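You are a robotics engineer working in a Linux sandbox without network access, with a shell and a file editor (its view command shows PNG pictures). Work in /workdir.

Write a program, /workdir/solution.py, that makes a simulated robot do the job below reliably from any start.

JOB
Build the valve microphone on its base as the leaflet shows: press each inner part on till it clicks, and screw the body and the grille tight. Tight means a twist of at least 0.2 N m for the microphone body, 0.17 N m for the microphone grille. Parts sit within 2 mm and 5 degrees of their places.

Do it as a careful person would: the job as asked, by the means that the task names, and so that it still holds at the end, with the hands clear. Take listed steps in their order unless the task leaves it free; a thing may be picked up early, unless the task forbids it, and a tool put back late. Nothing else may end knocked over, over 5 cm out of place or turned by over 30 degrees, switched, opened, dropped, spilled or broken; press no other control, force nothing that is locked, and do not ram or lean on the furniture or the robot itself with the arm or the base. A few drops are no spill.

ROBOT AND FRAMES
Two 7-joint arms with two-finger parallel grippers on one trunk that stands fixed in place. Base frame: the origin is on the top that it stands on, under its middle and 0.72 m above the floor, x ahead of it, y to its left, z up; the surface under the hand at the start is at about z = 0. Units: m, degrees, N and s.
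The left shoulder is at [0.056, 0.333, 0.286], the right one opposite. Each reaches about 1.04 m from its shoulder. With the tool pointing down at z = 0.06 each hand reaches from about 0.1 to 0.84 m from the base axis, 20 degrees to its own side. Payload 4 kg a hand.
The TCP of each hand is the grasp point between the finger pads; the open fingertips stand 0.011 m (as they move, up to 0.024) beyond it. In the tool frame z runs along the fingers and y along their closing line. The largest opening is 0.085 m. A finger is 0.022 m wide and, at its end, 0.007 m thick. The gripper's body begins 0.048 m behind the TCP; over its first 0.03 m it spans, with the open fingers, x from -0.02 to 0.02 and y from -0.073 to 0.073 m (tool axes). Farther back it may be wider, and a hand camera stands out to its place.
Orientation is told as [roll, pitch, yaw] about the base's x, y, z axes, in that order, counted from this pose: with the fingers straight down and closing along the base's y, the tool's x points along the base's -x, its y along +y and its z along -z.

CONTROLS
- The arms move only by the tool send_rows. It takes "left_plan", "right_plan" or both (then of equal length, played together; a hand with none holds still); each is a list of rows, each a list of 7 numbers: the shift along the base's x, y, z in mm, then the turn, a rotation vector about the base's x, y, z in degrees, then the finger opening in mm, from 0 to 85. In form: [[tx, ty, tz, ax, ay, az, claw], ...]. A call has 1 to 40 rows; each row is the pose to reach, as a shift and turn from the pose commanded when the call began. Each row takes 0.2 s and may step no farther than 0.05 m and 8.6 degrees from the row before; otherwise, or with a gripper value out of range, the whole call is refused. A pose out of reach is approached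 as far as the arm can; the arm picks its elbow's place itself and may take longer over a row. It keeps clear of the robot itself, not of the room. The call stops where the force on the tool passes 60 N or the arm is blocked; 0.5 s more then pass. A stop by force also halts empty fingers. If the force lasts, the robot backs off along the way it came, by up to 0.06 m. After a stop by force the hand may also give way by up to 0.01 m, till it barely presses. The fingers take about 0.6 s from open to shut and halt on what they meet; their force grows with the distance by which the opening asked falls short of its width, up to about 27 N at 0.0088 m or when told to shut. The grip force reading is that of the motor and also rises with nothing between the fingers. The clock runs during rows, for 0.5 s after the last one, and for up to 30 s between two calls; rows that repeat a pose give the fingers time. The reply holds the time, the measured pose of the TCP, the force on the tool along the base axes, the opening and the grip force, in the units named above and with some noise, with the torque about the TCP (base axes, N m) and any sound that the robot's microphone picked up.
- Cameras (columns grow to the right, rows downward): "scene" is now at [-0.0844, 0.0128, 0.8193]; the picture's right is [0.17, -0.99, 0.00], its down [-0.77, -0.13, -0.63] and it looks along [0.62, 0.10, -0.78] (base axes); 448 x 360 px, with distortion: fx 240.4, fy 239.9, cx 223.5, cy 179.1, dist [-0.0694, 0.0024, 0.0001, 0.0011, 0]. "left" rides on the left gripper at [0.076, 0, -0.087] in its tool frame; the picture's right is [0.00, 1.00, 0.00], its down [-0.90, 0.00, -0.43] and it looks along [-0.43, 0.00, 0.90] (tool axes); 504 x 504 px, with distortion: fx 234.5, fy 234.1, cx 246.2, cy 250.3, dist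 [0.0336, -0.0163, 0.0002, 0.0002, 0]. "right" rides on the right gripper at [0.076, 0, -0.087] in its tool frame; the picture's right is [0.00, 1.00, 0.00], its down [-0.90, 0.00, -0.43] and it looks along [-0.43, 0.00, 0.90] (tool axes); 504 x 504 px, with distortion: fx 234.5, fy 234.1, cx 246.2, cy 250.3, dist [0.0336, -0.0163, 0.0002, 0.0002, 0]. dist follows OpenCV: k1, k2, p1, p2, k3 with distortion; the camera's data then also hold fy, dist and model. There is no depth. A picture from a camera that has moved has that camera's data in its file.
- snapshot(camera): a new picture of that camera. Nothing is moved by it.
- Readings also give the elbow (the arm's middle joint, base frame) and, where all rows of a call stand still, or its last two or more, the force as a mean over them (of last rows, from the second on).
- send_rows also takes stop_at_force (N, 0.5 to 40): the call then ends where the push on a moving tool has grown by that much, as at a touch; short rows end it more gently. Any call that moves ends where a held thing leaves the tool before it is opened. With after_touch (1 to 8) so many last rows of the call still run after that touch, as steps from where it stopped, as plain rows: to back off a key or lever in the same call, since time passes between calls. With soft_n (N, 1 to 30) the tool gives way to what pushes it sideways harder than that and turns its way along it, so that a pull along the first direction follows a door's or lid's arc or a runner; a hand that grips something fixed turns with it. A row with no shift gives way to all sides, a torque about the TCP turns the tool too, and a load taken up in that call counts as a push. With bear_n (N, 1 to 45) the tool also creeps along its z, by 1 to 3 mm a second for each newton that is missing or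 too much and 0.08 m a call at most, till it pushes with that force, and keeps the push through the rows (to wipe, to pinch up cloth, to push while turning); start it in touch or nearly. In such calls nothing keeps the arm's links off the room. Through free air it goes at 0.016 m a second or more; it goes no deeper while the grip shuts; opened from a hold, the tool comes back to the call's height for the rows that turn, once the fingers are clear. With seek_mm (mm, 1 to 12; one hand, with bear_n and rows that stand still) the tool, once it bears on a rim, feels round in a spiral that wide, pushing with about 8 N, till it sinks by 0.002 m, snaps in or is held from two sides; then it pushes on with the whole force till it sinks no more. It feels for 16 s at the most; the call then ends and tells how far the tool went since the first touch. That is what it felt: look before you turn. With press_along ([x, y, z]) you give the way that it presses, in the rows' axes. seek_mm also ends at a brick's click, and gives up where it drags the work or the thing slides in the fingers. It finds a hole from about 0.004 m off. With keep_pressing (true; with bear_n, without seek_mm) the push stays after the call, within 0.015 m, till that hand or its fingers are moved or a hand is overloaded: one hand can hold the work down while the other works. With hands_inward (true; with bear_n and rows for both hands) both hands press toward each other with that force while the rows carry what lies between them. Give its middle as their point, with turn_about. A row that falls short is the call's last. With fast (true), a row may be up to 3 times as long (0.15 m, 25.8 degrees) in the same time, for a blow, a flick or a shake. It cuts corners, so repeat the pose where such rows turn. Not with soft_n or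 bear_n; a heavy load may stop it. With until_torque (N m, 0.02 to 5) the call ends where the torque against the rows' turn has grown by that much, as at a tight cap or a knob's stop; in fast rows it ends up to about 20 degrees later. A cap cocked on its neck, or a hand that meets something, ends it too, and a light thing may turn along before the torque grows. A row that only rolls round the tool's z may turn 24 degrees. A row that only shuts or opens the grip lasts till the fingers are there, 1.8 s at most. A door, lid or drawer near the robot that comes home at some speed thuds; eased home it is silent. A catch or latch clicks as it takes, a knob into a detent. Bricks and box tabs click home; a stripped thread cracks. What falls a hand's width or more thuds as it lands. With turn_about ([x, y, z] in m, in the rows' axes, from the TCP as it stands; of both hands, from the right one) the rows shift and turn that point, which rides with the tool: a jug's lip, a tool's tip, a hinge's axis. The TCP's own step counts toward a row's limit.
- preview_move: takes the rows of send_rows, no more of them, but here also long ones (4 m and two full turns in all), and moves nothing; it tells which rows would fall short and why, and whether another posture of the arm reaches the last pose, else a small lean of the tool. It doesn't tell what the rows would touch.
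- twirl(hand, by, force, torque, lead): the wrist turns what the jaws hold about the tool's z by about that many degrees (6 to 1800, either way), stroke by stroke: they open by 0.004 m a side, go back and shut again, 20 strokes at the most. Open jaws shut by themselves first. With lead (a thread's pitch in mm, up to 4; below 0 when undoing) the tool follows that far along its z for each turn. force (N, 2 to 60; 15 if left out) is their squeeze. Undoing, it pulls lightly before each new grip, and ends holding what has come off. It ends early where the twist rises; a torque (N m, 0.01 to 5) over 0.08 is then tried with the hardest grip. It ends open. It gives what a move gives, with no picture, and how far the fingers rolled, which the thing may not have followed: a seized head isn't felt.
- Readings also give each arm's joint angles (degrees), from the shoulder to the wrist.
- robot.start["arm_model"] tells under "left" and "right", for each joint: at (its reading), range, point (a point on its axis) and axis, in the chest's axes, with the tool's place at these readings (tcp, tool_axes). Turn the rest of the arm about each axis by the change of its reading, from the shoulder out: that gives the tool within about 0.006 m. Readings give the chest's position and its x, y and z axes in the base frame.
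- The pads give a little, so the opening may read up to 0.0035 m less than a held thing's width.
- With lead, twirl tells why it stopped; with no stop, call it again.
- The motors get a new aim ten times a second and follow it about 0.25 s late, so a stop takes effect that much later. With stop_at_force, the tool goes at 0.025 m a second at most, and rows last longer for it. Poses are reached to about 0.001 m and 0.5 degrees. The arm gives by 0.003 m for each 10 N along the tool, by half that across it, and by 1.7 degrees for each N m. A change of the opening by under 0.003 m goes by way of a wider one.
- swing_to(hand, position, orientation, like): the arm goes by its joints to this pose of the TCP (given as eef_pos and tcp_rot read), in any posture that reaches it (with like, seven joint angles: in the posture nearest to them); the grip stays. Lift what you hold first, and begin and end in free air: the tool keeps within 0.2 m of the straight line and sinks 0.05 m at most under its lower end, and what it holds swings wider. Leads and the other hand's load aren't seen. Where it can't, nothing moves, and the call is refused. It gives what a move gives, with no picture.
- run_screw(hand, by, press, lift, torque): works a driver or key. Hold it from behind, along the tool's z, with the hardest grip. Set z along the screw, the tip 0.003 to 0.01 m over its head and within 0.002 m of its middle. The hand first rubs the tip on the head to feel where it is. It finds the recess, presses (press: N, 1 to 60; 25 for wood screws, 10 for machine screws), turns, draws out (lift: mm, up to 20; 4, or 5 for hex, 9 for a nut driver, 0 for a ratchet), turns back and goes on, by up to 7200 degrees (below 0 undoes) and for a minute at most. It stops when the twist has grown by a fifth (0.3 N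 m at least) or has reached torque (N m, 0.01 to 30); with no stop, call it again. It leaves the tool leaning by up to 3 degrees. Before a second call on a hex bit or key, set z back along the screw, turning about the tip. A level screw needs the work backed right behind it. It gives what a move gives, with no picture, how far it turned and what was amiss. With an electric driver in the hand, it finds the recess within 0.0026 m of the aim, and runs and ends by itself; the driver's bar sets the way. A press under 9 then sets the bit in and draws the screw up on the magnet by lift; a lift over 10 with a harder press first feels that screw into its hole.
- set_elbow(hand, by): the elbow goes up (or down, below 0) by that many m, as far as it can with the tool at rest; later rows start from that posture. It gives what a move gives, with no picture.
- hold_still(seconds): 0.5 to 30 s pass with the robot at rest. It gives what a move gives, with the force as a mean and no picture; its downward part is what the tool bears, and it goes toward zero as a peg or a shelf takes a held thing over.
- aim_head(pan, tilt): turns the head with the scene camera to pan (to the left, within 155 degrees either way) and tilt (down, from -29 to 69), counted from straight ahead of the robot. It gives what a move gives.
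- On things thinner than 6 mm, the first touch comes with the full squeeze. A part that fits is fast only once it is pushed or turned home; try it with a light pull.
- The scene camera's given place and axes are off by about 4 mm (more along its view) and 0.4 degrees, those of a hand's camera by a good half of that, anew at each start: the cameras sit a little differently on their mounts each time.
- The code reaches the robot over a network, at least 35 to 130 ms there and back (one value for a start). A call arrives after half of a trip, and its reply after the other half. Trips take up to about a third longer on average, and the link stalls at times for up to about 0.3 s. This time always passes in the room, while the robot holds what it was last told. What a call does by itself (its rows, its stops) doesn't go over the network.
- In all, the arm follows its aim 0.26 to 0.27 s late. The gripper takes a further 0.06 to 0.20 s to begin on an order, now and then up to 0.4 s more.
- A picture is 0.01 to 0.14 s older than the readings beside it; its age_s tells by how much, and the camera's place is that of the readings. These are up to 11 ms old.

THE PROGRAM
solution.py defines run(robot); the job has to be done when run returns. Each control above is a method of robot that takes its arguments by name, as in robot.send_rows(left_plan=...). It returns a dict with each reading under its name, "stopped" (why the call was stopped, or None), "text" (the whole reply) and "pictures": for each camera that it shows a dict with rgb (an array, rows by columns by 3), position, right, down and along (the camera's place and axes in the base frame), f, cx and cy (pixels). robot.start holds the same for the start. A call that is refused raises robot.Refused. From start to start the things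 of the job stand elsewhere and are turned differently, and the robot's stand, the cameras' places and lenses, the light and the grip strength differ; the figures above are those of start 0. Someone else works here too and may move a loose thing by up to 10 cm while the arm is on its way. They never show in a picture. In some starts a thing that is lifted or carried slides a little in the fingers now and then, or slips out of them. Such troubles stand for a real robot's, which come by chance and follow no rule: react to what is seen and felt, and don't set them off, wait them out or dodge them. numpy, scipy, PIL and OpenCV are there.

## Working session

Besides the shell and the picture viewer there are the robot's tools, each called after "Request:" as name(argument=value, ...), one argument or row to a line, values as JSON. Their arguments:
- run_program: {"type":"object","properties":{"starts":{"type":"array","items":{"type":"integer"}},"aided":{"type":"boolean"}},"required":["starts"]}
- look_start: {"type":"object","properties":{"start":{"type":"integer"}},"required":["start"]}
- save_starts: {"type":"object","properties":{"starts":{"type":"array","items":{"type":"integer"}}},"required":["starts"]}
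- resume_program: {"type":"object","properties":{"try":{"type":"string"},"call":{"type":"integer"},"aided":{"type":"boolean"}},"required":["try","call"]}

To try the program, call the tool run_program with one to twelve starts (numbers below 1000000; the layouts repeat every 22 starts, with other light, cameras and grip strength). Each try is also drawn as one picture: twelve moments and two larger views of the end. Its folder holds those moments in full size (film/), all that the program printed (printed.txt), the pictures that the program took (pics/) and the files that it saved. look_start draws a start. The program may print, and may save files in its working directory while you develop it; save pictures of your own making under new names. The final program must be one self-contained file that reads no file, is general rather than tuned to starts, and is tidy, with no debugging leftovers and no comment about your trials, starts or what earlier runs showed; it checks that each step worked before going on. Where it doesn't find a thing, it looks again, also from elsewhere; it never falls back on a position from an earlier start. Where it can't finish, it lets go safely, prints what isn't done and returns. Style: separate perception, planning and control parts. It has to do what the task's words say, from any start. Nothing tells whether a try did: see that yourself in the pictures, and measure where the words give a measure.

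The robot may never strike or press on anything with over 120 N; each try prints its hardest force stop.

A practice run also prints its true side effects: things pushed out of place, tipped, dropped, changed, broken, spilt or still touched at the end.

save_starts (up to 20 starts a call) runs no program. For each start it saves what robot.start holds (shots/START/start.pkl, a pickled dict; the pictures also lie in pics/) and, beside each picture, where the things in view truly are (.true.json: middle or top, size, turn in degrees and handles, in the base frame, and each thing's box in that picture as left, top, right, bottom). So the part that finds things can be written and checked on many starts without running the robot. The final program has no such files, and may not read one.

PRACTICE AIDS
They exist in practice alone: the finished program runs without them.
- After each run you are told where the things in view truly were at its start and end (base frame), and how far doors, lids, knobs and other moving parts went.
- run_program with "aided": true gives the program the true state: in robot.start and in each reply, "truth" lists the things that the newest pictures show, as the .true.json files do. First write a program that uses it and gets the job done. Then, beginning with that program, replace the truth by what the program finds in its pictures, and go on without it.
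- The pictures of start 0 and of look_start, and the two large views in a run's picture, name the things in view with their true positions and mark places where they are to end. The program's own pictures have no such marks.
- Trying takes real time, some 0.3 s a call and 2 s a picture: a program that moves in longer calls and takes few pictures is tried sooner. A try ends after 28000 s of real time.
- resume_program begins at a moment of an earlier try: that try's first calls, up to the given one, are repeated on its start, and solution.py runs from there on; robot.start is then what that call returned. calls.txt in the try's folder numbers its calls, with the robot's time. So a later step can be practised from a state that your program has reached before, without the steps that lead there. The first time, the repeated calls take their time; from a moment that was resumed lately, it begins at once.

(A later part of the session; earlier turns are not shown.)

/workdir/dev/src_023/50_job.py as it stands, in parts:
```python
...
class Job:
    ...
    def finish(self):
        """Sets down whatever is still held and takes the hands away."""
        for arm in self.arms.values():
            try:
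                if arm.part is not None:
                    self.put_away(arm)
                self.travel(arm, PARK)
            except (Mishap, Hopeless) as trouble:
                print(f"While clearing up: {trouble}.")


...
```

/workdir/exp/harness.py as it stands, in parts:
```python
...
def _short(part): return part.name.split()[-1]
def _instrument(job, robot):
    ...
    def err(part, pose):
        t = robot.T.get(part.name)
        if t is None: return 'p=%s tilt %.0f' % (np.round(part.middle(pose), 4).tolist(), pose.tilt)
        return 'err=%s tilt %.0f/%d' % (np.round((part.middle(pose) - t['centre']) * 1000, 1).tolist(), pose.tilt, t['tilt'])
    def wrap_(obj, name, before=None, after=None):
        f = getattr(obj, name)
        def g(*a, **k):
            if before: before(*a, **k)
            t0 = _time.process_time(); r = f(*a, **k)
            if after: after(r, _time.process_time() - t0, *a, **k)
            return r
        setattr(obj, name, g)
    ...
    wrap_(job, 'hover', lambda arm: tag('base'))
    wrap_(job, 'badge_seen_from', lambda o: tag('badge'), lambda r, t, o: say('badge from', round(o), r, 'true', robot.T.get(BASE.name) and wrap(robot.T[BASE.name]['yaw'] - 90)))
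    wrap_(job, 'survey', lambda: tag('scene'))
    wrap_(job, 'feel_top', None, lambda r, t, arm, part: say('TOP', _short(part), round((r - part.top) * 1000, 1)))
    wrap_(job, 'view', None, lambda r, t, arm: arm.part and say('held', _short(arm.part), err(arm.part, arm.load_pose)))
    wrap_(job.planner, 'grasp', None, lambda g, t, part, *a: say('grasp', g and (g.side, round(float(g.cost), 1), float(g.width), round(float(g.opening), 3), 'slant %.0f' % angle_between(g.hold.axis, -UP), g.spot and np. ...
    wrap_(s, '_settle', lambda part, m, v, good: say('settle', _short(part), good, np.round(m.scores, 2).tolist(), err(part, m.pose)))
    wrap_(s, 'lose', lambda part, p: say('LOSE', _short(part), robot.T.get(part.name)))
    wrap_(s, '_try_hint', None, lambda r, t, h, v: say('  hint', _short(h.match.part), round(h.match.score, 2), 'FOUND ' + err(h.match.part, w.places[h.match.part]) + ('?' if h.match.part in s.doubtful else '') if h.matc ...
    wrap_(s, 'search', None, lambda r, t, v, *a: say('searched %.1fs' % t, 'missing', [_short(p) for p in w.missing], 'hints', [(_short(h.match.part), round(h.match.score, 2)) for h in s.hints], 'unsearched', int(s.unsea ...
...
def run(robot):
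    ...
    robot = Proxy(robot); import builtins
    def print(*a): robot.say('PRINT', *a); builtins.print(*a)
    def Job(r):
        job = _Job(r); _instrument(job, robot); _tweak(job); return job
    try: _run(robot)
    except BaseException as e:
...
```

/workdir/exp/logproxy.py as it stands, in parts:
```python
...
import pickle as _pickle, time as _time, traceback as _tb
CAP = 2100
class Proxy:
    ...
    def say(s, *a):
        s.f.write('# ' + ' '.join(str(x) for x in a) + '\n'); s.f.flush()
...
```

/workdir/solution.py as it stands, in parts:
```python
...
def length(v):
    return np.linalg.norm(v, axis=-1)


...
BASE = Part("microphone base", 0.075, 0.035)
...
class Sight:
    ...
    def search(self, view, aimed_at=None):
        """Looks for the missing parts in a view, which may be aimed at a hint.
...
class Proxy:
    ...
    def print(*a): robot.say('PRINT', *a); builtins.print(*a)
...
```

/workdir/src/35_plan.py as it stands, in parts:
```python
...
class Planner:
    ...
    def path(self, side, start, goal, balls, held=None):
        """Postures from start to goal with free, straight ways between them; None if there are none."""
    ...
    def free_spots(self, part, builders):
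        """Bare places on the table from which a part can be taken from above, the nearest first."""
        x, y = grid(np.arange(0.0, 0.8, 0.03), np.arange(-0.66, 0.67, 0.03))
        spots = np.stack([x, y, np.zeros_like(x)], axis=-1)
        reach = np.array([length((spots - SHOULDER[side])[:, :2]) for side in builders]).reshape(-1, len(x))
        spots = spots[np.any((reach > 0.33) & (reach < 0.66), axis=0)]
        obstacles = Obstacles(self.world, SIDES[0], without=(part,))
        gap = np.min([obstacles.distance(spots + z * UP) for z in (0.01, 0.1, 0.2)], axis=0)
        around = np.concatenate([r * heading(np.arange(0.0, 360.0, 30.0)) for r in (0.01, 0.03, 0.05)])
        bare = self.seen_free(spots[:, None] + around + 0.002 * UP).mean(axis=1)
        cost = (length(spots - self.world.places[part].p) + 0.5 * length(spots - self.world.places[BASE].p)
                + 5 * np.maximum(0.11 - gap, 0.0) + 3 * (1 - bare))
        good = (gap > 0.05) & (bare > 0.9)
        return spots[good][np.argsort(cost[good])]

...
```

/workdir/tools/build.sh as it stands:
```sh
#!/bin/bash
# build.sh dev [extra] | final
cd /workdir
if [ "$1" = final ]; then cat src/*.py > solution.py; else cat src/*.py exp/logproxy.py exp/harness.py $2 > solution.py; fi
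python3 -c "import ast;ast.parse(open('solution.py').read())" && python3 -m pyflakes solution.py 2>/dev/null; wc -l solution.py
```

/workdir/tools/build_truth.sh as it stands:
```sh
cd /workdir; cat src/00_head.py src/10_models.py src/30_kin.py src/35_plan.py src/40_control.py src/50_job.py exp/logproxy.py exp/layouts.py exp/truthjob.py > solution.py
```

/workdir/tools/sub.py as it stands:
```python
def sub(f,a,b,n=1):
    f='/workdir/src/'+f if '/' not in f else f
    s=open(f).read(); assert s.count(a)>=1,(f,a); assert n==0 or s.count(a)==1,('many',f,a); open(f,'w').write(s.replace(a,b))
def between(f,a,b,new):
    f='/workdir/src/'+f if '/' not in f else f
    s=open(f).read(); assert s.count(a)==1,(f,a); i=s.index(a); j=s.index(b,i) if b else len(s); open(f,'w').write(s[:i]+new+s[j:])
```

```bash
cd /workdir && python3 - <<'E'
import sys; sys.path.insert(0,'tools')
from sub import sub
sub('35_plan.py','''        cost = (length(spots - self.world.places[part].p) + 0.5 * length(spots - self.world.places[BASE].p)
                + 5 * np.maximum(0.11 - gap, 0.0) + 3 * (1 - bare))
''','''        here = self.world.places[part]
        cost = (length(spots - here.p) + 0.5 * length(spots - self.world.places.get(BASE, here).p)
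                + 5 * np.maximum(0.11 - gap, 0.0) + 3 * (1 - bare))
''')
sub('50_job.py','''    except (Mishap, Hopeless) as trouble:
        print(f"Giving up: {trouble}.")
''','''    except Exception as trouble:        # whatever it is, the hands still have to let go safely
        print(f"Giving up: {trouble}.")
''')
E
awk 'length>120{print FILENAME": "FNR": "length}' src/*.py; tools/build.sh dev && python3 dev/smoke.py | tail -2 | cut -c1-200; python3 dev/t21.py own 1; tools/build.sh final; python3 - <<'E'
import ast,re,collections
s=open('/workdir/solution.py').read(); t=ast.parse(s)
names=[n.name for n in ast.walk(t) if isinstance(n,(ast.FunctionDef,ast.ClassDef))]+[x.id for n in t.body if isinstance(n,ast.Assign) for tg in n.targets for x in ast.walk(tg) if isinstance(x,ast.Name)]
print([n for n in names if len(re.findall(r'\b%s\b'%n,s))<2 and not n.startswith('__')])
print([l for l in s.split('\n') if re.search(r'\b(open\(|pickle|truth|debug|TODO|trial|start \d)',l)])
E
```

```text
2300 solution.py
# cpu 8.6

L2 own dampe:r c1 s0 t0 0s
L3 own trans:l c5 s60 t0 0s
L4 own trans:r c1 s0 t0 0s | board:r c2 s0 t0 0s
L5 own mount:l c5 s30 t0 0s
L7 own body:l c5 s60 t0 0s
L9 own valve:r c7 s60 t0 0s
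L13 own mount:r c1 s0 t0 0s
L16 own trans:l c6 s70 t0 0s
L17 own body:l c6 s70 t0 0s | mount:r c7 s45 t0 0s
L18 own mount:r c2 s0 t0 0s
L19 own dampe:r c2 s0 t0 0s | mount:l c5 s30 t0 0s
L20 own trans:l c2 s15 t0 0s | body:r c7 s90 t0 1s
L21 own mount:l c1 s0 t0 0s
2221 solution.py
['run']
[]
```

Request:
run_program(
  starts=[200,201,202,203,204,205,206,207,208,209,210],
)

```text
start 200: the program ran to its end; ended at 875 s after 356 calls; force stops 0; side effects: none; picture: runs/024_start200/film.png
truly, at the start (base frame, m): microphone base middle [0.575, -0.097, 0.018], turned -174.0 degrees; output transformer middle [0.457, -0.514, 0.017], turned 119.0 degrees; round circuit board middle [0.453, -0.415, 0.019], turned -72.0 degrees; microphone valve middle [0.456, -0.25, 0.027], turned -173.0 degrees; valve damper middle [0.386, -0.416, 0.012], turned -110.0 degrees; microphone body middle [0.349, 0.029, 0.057], turned 134.0 degrees; capsule mount middle [0.46, 0.152, 0.02], turned -11.0 degrees; microphone capsule middle [0.341, 0.255, 0.024], turned 56.0 degrees; microphone grille middle [0.595, 0.158, 0.037], turned -87.0 degrees; microphone insides board middle [0.48, -0.39, 0.009], turned 90.0 degrees; microphone shell board middle [0.48, 0.23, 0.01], turned 90.0 degrees; microphone leaflet middle [0.178, -0.045, 0.133], turned 86.0 degrees
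truly, at the end (base frame, m): microphone base middle [0.575, -0.097, 0.018], turned -174.0 degrees; microphone valve middle [0.575, -0.097, 0.091], turned -173.0 degrees; microphone body middle [0.575, -0.097, 0.082], turned 90.0 degrees; capsule mount middle [0.575, -0.097, 0.143], turned -28.0 degrees; microphone capsule middle [0.575, -0.097, 0.169], turned 5.0 degrees; microphone grille middle [0.575, -0.097, 0.166], turned -114.0 degrees
The microphone is built.

start 201: the program ran to its end; ended at 1133 s after 438 calls; force stops 0; side effects: none; picture: runs/024_start201/film.png
truly, at the start (base frame, m): microphone base middle [0.189, 0.127, 0.018], turned 25.0 degrees; round circuit board middle [0.311, 0.526, 0.01], turned 38.0 degrees; microphone valve middle [0.177, 0.315, 0.036], turned -105.0 degrees; valve damper middle [0.13, 0.272, 0.008], turned 161.0 degrees; microphone body middle [0.297, -0.253, 0.066], turned 39.0 degrees; capsule mount middle [0.076, -0.237, 0.011], turned 46.0 degrees; microphone capsule middle [0.143, -0.347, 0.024], turned 100.0 degrees; microphone grille middle [0.224, -0.037, 0.037], turned 171.0 degrees; microphone leaflet middle [0.547, 0.13, 0.133], turned -95.0 degrees; microphone insides board middle [0.22, 0.39, 0.009], turned -90.0 degrees; microphone shell board middle [0.213, -0.226, 0.01], turned -89.0 degrees
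truly, at the end (base frame, m): microphone base middle [0.189, 0.128, 0.018], turned 23.0 degrees; microphone body middle [0.189, 0.128, 0.082], turned 116.0 degrees; microphone grille middle [0.189, 0.128, 0.166], turned -169.0 degrees
The microphone is built.

start 202: the program ran to its end; ended at 1242 s after 470 calls; force stops 0; side effects: vmic grille on the floor; picture: runs/024_start202/film.png
truly, at the start (base frame, m): microphone base middle [0.509, -0.021, 0.018], turned 67.0 degrees; output transformer middle [0.276, -0.249, 0.02], turned -29.0 degrees; round circuit board middle [0.12, -0.141, 0.014], turned 47.0 degrees; microphone valve middle [0.331, -0.225, 0.027], turned -24.0 degrees; valve damper middle [0.402, 0.086, 0.008], turned -63.0 degrees; microphone body middle [0.684, 0.264, 0.066], turned -41.0 degrees; capsule mount middle [0.699, 0.182, 0.02], turned -58.0 degrees; microphone capsule middle [0.461, 0.201, 0.024], turned -28.0 degrees; microphone grille middle [0.538, 0.165, 0.037], turned 148.0 degrees; microphone insides board middle [0.239, -0.15, 0.009], turned 44.0 degrees; microphone leaflet middle [0.224, 0.207, 0.133], turned 44.0 degrees; microphone shell board middle [0.692, 0.263, 0.01], turned 27.0 degrees
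truly, at the end (base frame, m): microphone base middle [0.509, -0.022, 0.018], turned 67.0 degrees; microphone body middle [0.509, -0.022, 0.082], turned -52.0 degrees; capsule mount middle [0.509, -0.022, 0.143], turned -72.0 degrees; microphone capsule middle [0.509, -0.022, 0.169], turned -111.0 degrees
Trying again: the microphone grille slipped out of the fingers.
Giving up: the microphone grille is not to be found.
Not mounted: microphone grille.

start 203: the program ran to its end; ended at 943 s after 387 calls; force stops 0; side effects: none; picture: runs/024_start203/film.png
truly, at the start (base frame, m): microphone base middle [0.473, 0.116, 0.018], turned 177.0 degrees; output transformer middle [0.272, -0.142, 0.026], turned -62.0 degrees; round circuit board middle [0.371, 0.005, 0.01], turned 123.0 degrees; microphone valve middle [0.298, 0.079, 0.027], turned -143.0 degrees; valve damper middle [0.482, -0.206, 0.008], turned 127.0 degrees; microphone body middle [0.8, 0.233, 0.057], turned -20.0 degrees; capsule mount middle [0.794, 0.377, 0.015], turned 31.0 degrees; microphone capsule middle [0.675, 0.129, 0.024], turned 92.0 degrees; microphone grille middle [0.627, 0.204, 0.037], turned 66.0 degrees; microphone leaflet middle [0.279, 0.283, 0.133], turned 51.0 degrees; microphone insides board middle [0.246, -0.147, 0.009], turned 37.0 degrees; microphone shell board middle [0.703, 0.324, 0.01], turned 47.0 degrees
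truly, at the end (base frame, m): microphone base middle [0.473, 0.117, 0.018], turned 177.0 degrees; microphone body middle [0.473, 0.117, 0.082], turned 128.0 degrees; microphone grille middle [0.473, 0.117, 0.166], turned 40.0 degrees
Trying again: the output transformer slipped out of the fingers.
The microphone is built.

start 204: the program ran to its end; ended at 803 s after 310 calls; force stops 0; side effects: none; picture: runs/024_start204/film.png
truly, at the start (base frame, m): microphone base middle [0.596, 0.131, 0.018], turned 4.0 degrees; output transformer middle [0.67, -0.002, 0.017], turned -41.0 degrees; round circuit board middle [0.765, 0.288, 0.01], turned 116.0 degrees; microphone valve middle [0.578, 0.019, 0.027], turned -60.0 degrees; valve damper middle [0.734, 0.132, 0.008], turned -110.0 degrees; microphone body middle [0.351, 0.258, 0.057], turned 176.0 degrees; capsule mount middle [0.173, -0.01, 0.011], turned 133.0 degrees; microphone capsule middle [0.1, 0.155, 0.024], turned -162.0 degrees; microphone grille middle [0.498, 0.299, 0.037], turned 60.0 degrees; microphone leaflet middle [0.541, -0.181, 0.133], turned -167.0 degrees; microphone shell board middle [0.22, 0.13, 0.01], turned 180.0 degrees
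truly, at the end (base frame, m): microphone base middle [0.596, 0.131, 0.018], turned 4.0 degrees; microphone body middle [0.596, 0.131, 0.082], turned 162.0 degrees; microphone grille middle [0.596, 0.131, 0.166], turned 33.0 degrees
The microphone is built.

start 205: the program ran to its end; ended at 1160 s after 482 calls; force stops 0; side effects: none; picture: runs/024_start205/film.png
truly, at the start (base frame, m): microphone base middle [0.164, -0.138, 0.018], turned -88.0 degrees; output transformer middle [0.189, 0.021, 0.017], turned 146.0 degrees; round circuit board middle [0.329, 0.265, 0.01], turned 169.0 degrees; microphone valve middle [0.166, 0.283, 0.027], turned -19.0 degrees; valve damper middle [0.115, 0.059, 0.008], turned 46.0 degrees; microphone body middle [0.384, -0.434, 0.026], turned 90.0 degrees; capsule mount middle [0.291, -0.315, 0.011], turned 54.0 degrees; microphone capsule middle [0.192, -0.322, 0.024], turned 148.0 degrees; microphone grille middle [0.305, -0.062, 0.037], turned 143.0 degrees; microphone leaflet middle [0.504, -0.035, 0.133], turned -103.0 degrees; microphone shell board middle [0.22, -0.43, 0.01], turned -90.0 degrees
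truly, at the end (base frame, m): microphone base middle [0.164, -0.138, 0.018], turned -88.0 degrees; microphone body middle [0.164, -0.138, 0.082], turned -20.0 degrees; microphone grille middle [0.164, -0.138, 0.166], turned 101.0 degrees
The microphone is built.

start 206: the program ran to its end; ended at 919 s after 392 calls; force stops 0; side effects: none; picture: runs/024_start206/film.png
truly, at the start (base frame, m): microphone base middle [0.425, 0.048, 0.018], turned -16.0 degrees; output transformer middle [0.801, 0.119, 0.026], turned 58.0 degrees; round circuit board middle [0.708, 0.023, 0.01], turned 61.0 degrees; microphone valve middle [0.513, 0.243, 0.027], turned 14.0 degrees; valve damper middle [0.864, 0.141, 0.017], turned -33.0 degrees; microphone body middle [0.476, 0.314, 0.057], turned 148.0 degrees; capsule mount middle [0.24, 0.28, 0.011], turned 102.0 degrees; microphone capsule middle [0.268, -0.002, 0.024], turned -139.0 degrees; microphone grille middle [0.431, 0.216, 0.037], turned -33.0 degrees; microphone leaflet middle [0.603, -0.197, 0.133], turned 178.0 degrees; microphone shell board middle [0.201, 0.124, 0.01], turned 175.0 degrees
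truly, at the end (base frame, m): microphone base middle [0.425, 0.048, 0.018], turned -16.0 degrees; microphone body middle [0.425, 0.048, 0.082], turned 75.0 degrees; capsule mount middle [0.425, 0.048, 0.143], turned 147.0 degrees; microphone grille middle [0.425, 0.048, 0.166], turned -46.0 degrees
The microphone is built.

start 207: the program ran to its end; ended at 854 s after 356 calls; force stops 0; side effects: none; picture: runs/024_start207/film.png
truly, at the start (base frame, m): microphone base middle [0.605, 0.202, 0.018], turned -176.0 degrees; output transformer middle [0.657, 0.06, 0.017], turned -62.0 degrees; round circuit board middle [0.728, 0.342, 0.01], turned -112.0 degrees; microphone valve middle [0.724, 0.09, 0.01], turned -92.0 degrees; valve damper middle [0.824, 0.276, 0.008], turned 179.0 degrees; microphone body middle [0.438, 0.114, 0.057], turned -156.0 degrees; capsule mount middle [0.365, 0.034, 0.011], turned -77.0 degrees; microphone capsule middle [0.525, 0.094, 0.024], turned -149.0 degrees; microphone grille middle [0.482, 0.012, 0.037], turned -66.0 degrees; microphone leaflet middle [0.564, -0.17, 0.133], turned -172.0 degrees; microphone shell board middle [0.254, 0.208, 0.01], turned 167.0 degrees
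truly, at the end (base frame, m): microphone base middle [0.605, 0.202, 0.018], turned -176.0 degrees; microphone body middle [0.605, 0.202, 0.082], turned -141.0 degrees; microphone grille middle [0.605, 0.202, 0.166], turned -31.0 degrees
The microphone is built.

start 208: the program ran to its end; ended at 2722 s after 953 calls; force stops 0; side effects: none; picture: runs/024_start208/film.png
truly, at the start (base frame, m): microphone base middle [0.599, 0.225, 0.018], turned 173.0 degrees; output transformer middle [0.607, 0.073, 0.017], turned -61.0 degrees; round circuit board middle [0.724, 0.08, 0.01], turned -139.0 degrees; microphone valve middle [0.922, 0.252, 0.027], turned 31.0 degrees; valve damper middle [0.907, 0.068, 0.017], turned -88.0 degrees; microphone body middle [0.135, 0.001, 0.057], turned -25.0 degrees; capsule mount middle [0.363, 0.139, 0.011], turned 163.0 degrees; microphone capsule middle [0.128, 0.177, 0.024], turned -61.0 degrees; microphone grille middle [0.193, 0.132, 0.046], turned -14.0 degrees; microphone leaflet middle [0.586, -0.201, 0.133], turned 178.0 degrees; microphone shell board middle [0.218, 0.143, 0.01], turned 178.0 degrees
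truly, at the end (base frame, m): microphone base middle [0.598, 0.225, 0.018], turned 173.0 degrees; microphone body middle [0.598, 0.225, 0.082], turned -55.0 degrees; microphone grille middle [0.598, 0.225, 0.166], turned 62.0 degrees
Trying again: the capsule mount could not be taken ready for mounting.
Trying again: the capsule mount could not be taken ready for mounting.
Trying again: the capsule mount could not be taken ready for mounting.
Trying again: the capsule mount could not be taken ready for mounting.
Trying again: the capsule mount could not be taken ready for mounting.
Trying again: the microphone capsule did not click.
The microphone is built.

start 209: the program ran to its end; ended at 758 s after 308 calls; force stops 0; side effects: none; picture: runs/024_start209/film.png
truly, at the start (base frame, m): microphone base middle [0.43, -0.058, 0.018], turned 87.0 degrees; output transformer middle [0.408, -0.363, 0.026], turned 61.0 degrees; round circuit board middle [0.613, -0.188, 0.01], turned -164.0 degrees; microphone valve middle [0.362, -0.184, 0.027], turned 63.0 degrees; valve damper middle [0.437, -0.232, 0.008], turned 127.0 degrees; microphone body middle [0.645, 0.281, 0.057], turned -126.0 degrees; capsule mount middle [0.389, 0.302, 0.02], turned 59.0 degrees; microphone capsule middle [0.647, 0.106, 0.024], turned -26.0 degrees; microphone grille middle [0.684, 0.002, 0.037], turned 110.0 degrees; microphone shell board middle [0.464, 0.246, 0.01], turned 89.0 degrees; microphone leaflet middle [0.185, 0.003, 0.133], turned 87.0 degrees; microphone insides board middle [0.481, -0.409, 0.009], turned 92.0 degrees
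truly, at the end (base frame, m): microphone base middle [0.43, -0.058, 0.018], turned 87.0 degrees; microphone body middle [0.43, -0.058, 0.082], turned -171.0 degrees; microphone grille middle [0.43, -0.058, 0.166], turned 96.0 degrees
The microphone is built.

start 210: the program ran to its end; ended at 924 s after 363 calls; force stops 0; side effects: none; picture: runs/024_start210/film.png
truly, at the start (base frame, m): microphone base middle [0.286, -0.023, 0.018], turned 71.0 degrees; output transformer middle [0.064, 0.213, 0.017], turned 163.0 degrees; round circuit board middle [0.203, 0.389, 0.01], turned 19.0 degrees; microphone valve middle [0.356, 0.218, 0.027], turned -34.0 degrees; valve damper middle [0.089, 0.128, 0.008], turned -169.0 degrees; microphone body middle [0.264, -0.172, 0.057], turned -14.0 degrees; capsule mount middle [0.238, -0.263, 0.02], turned -100.0 degrees; microphone capsule middle [0.062, -0.167, 0.024], turned -27.0 degrees; microphone grille middle [0.371, -0.283, 0.037], turned 31.0 degrees; microphone leaflet middle [0.514, 0.084, 0.133], turned -89.0 degrees; microphone shell board middle [0.22, -0.33, 0.01], turned -90.0 degrees; microphone insides board middle [0.227, 0.297, 0.009], turned -87.0 degrees
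truly, at the end (base frame, m): microphone base middle [0.286, -0.023, 0.018], turned 71.0 degrees; microphone body middle [0.286, -0.023, 0.082], turned -12.0 degrees; microphone grille middle [0.286, -0.023, 0.166], turned 35.0 degrees
The microphone is built.
```

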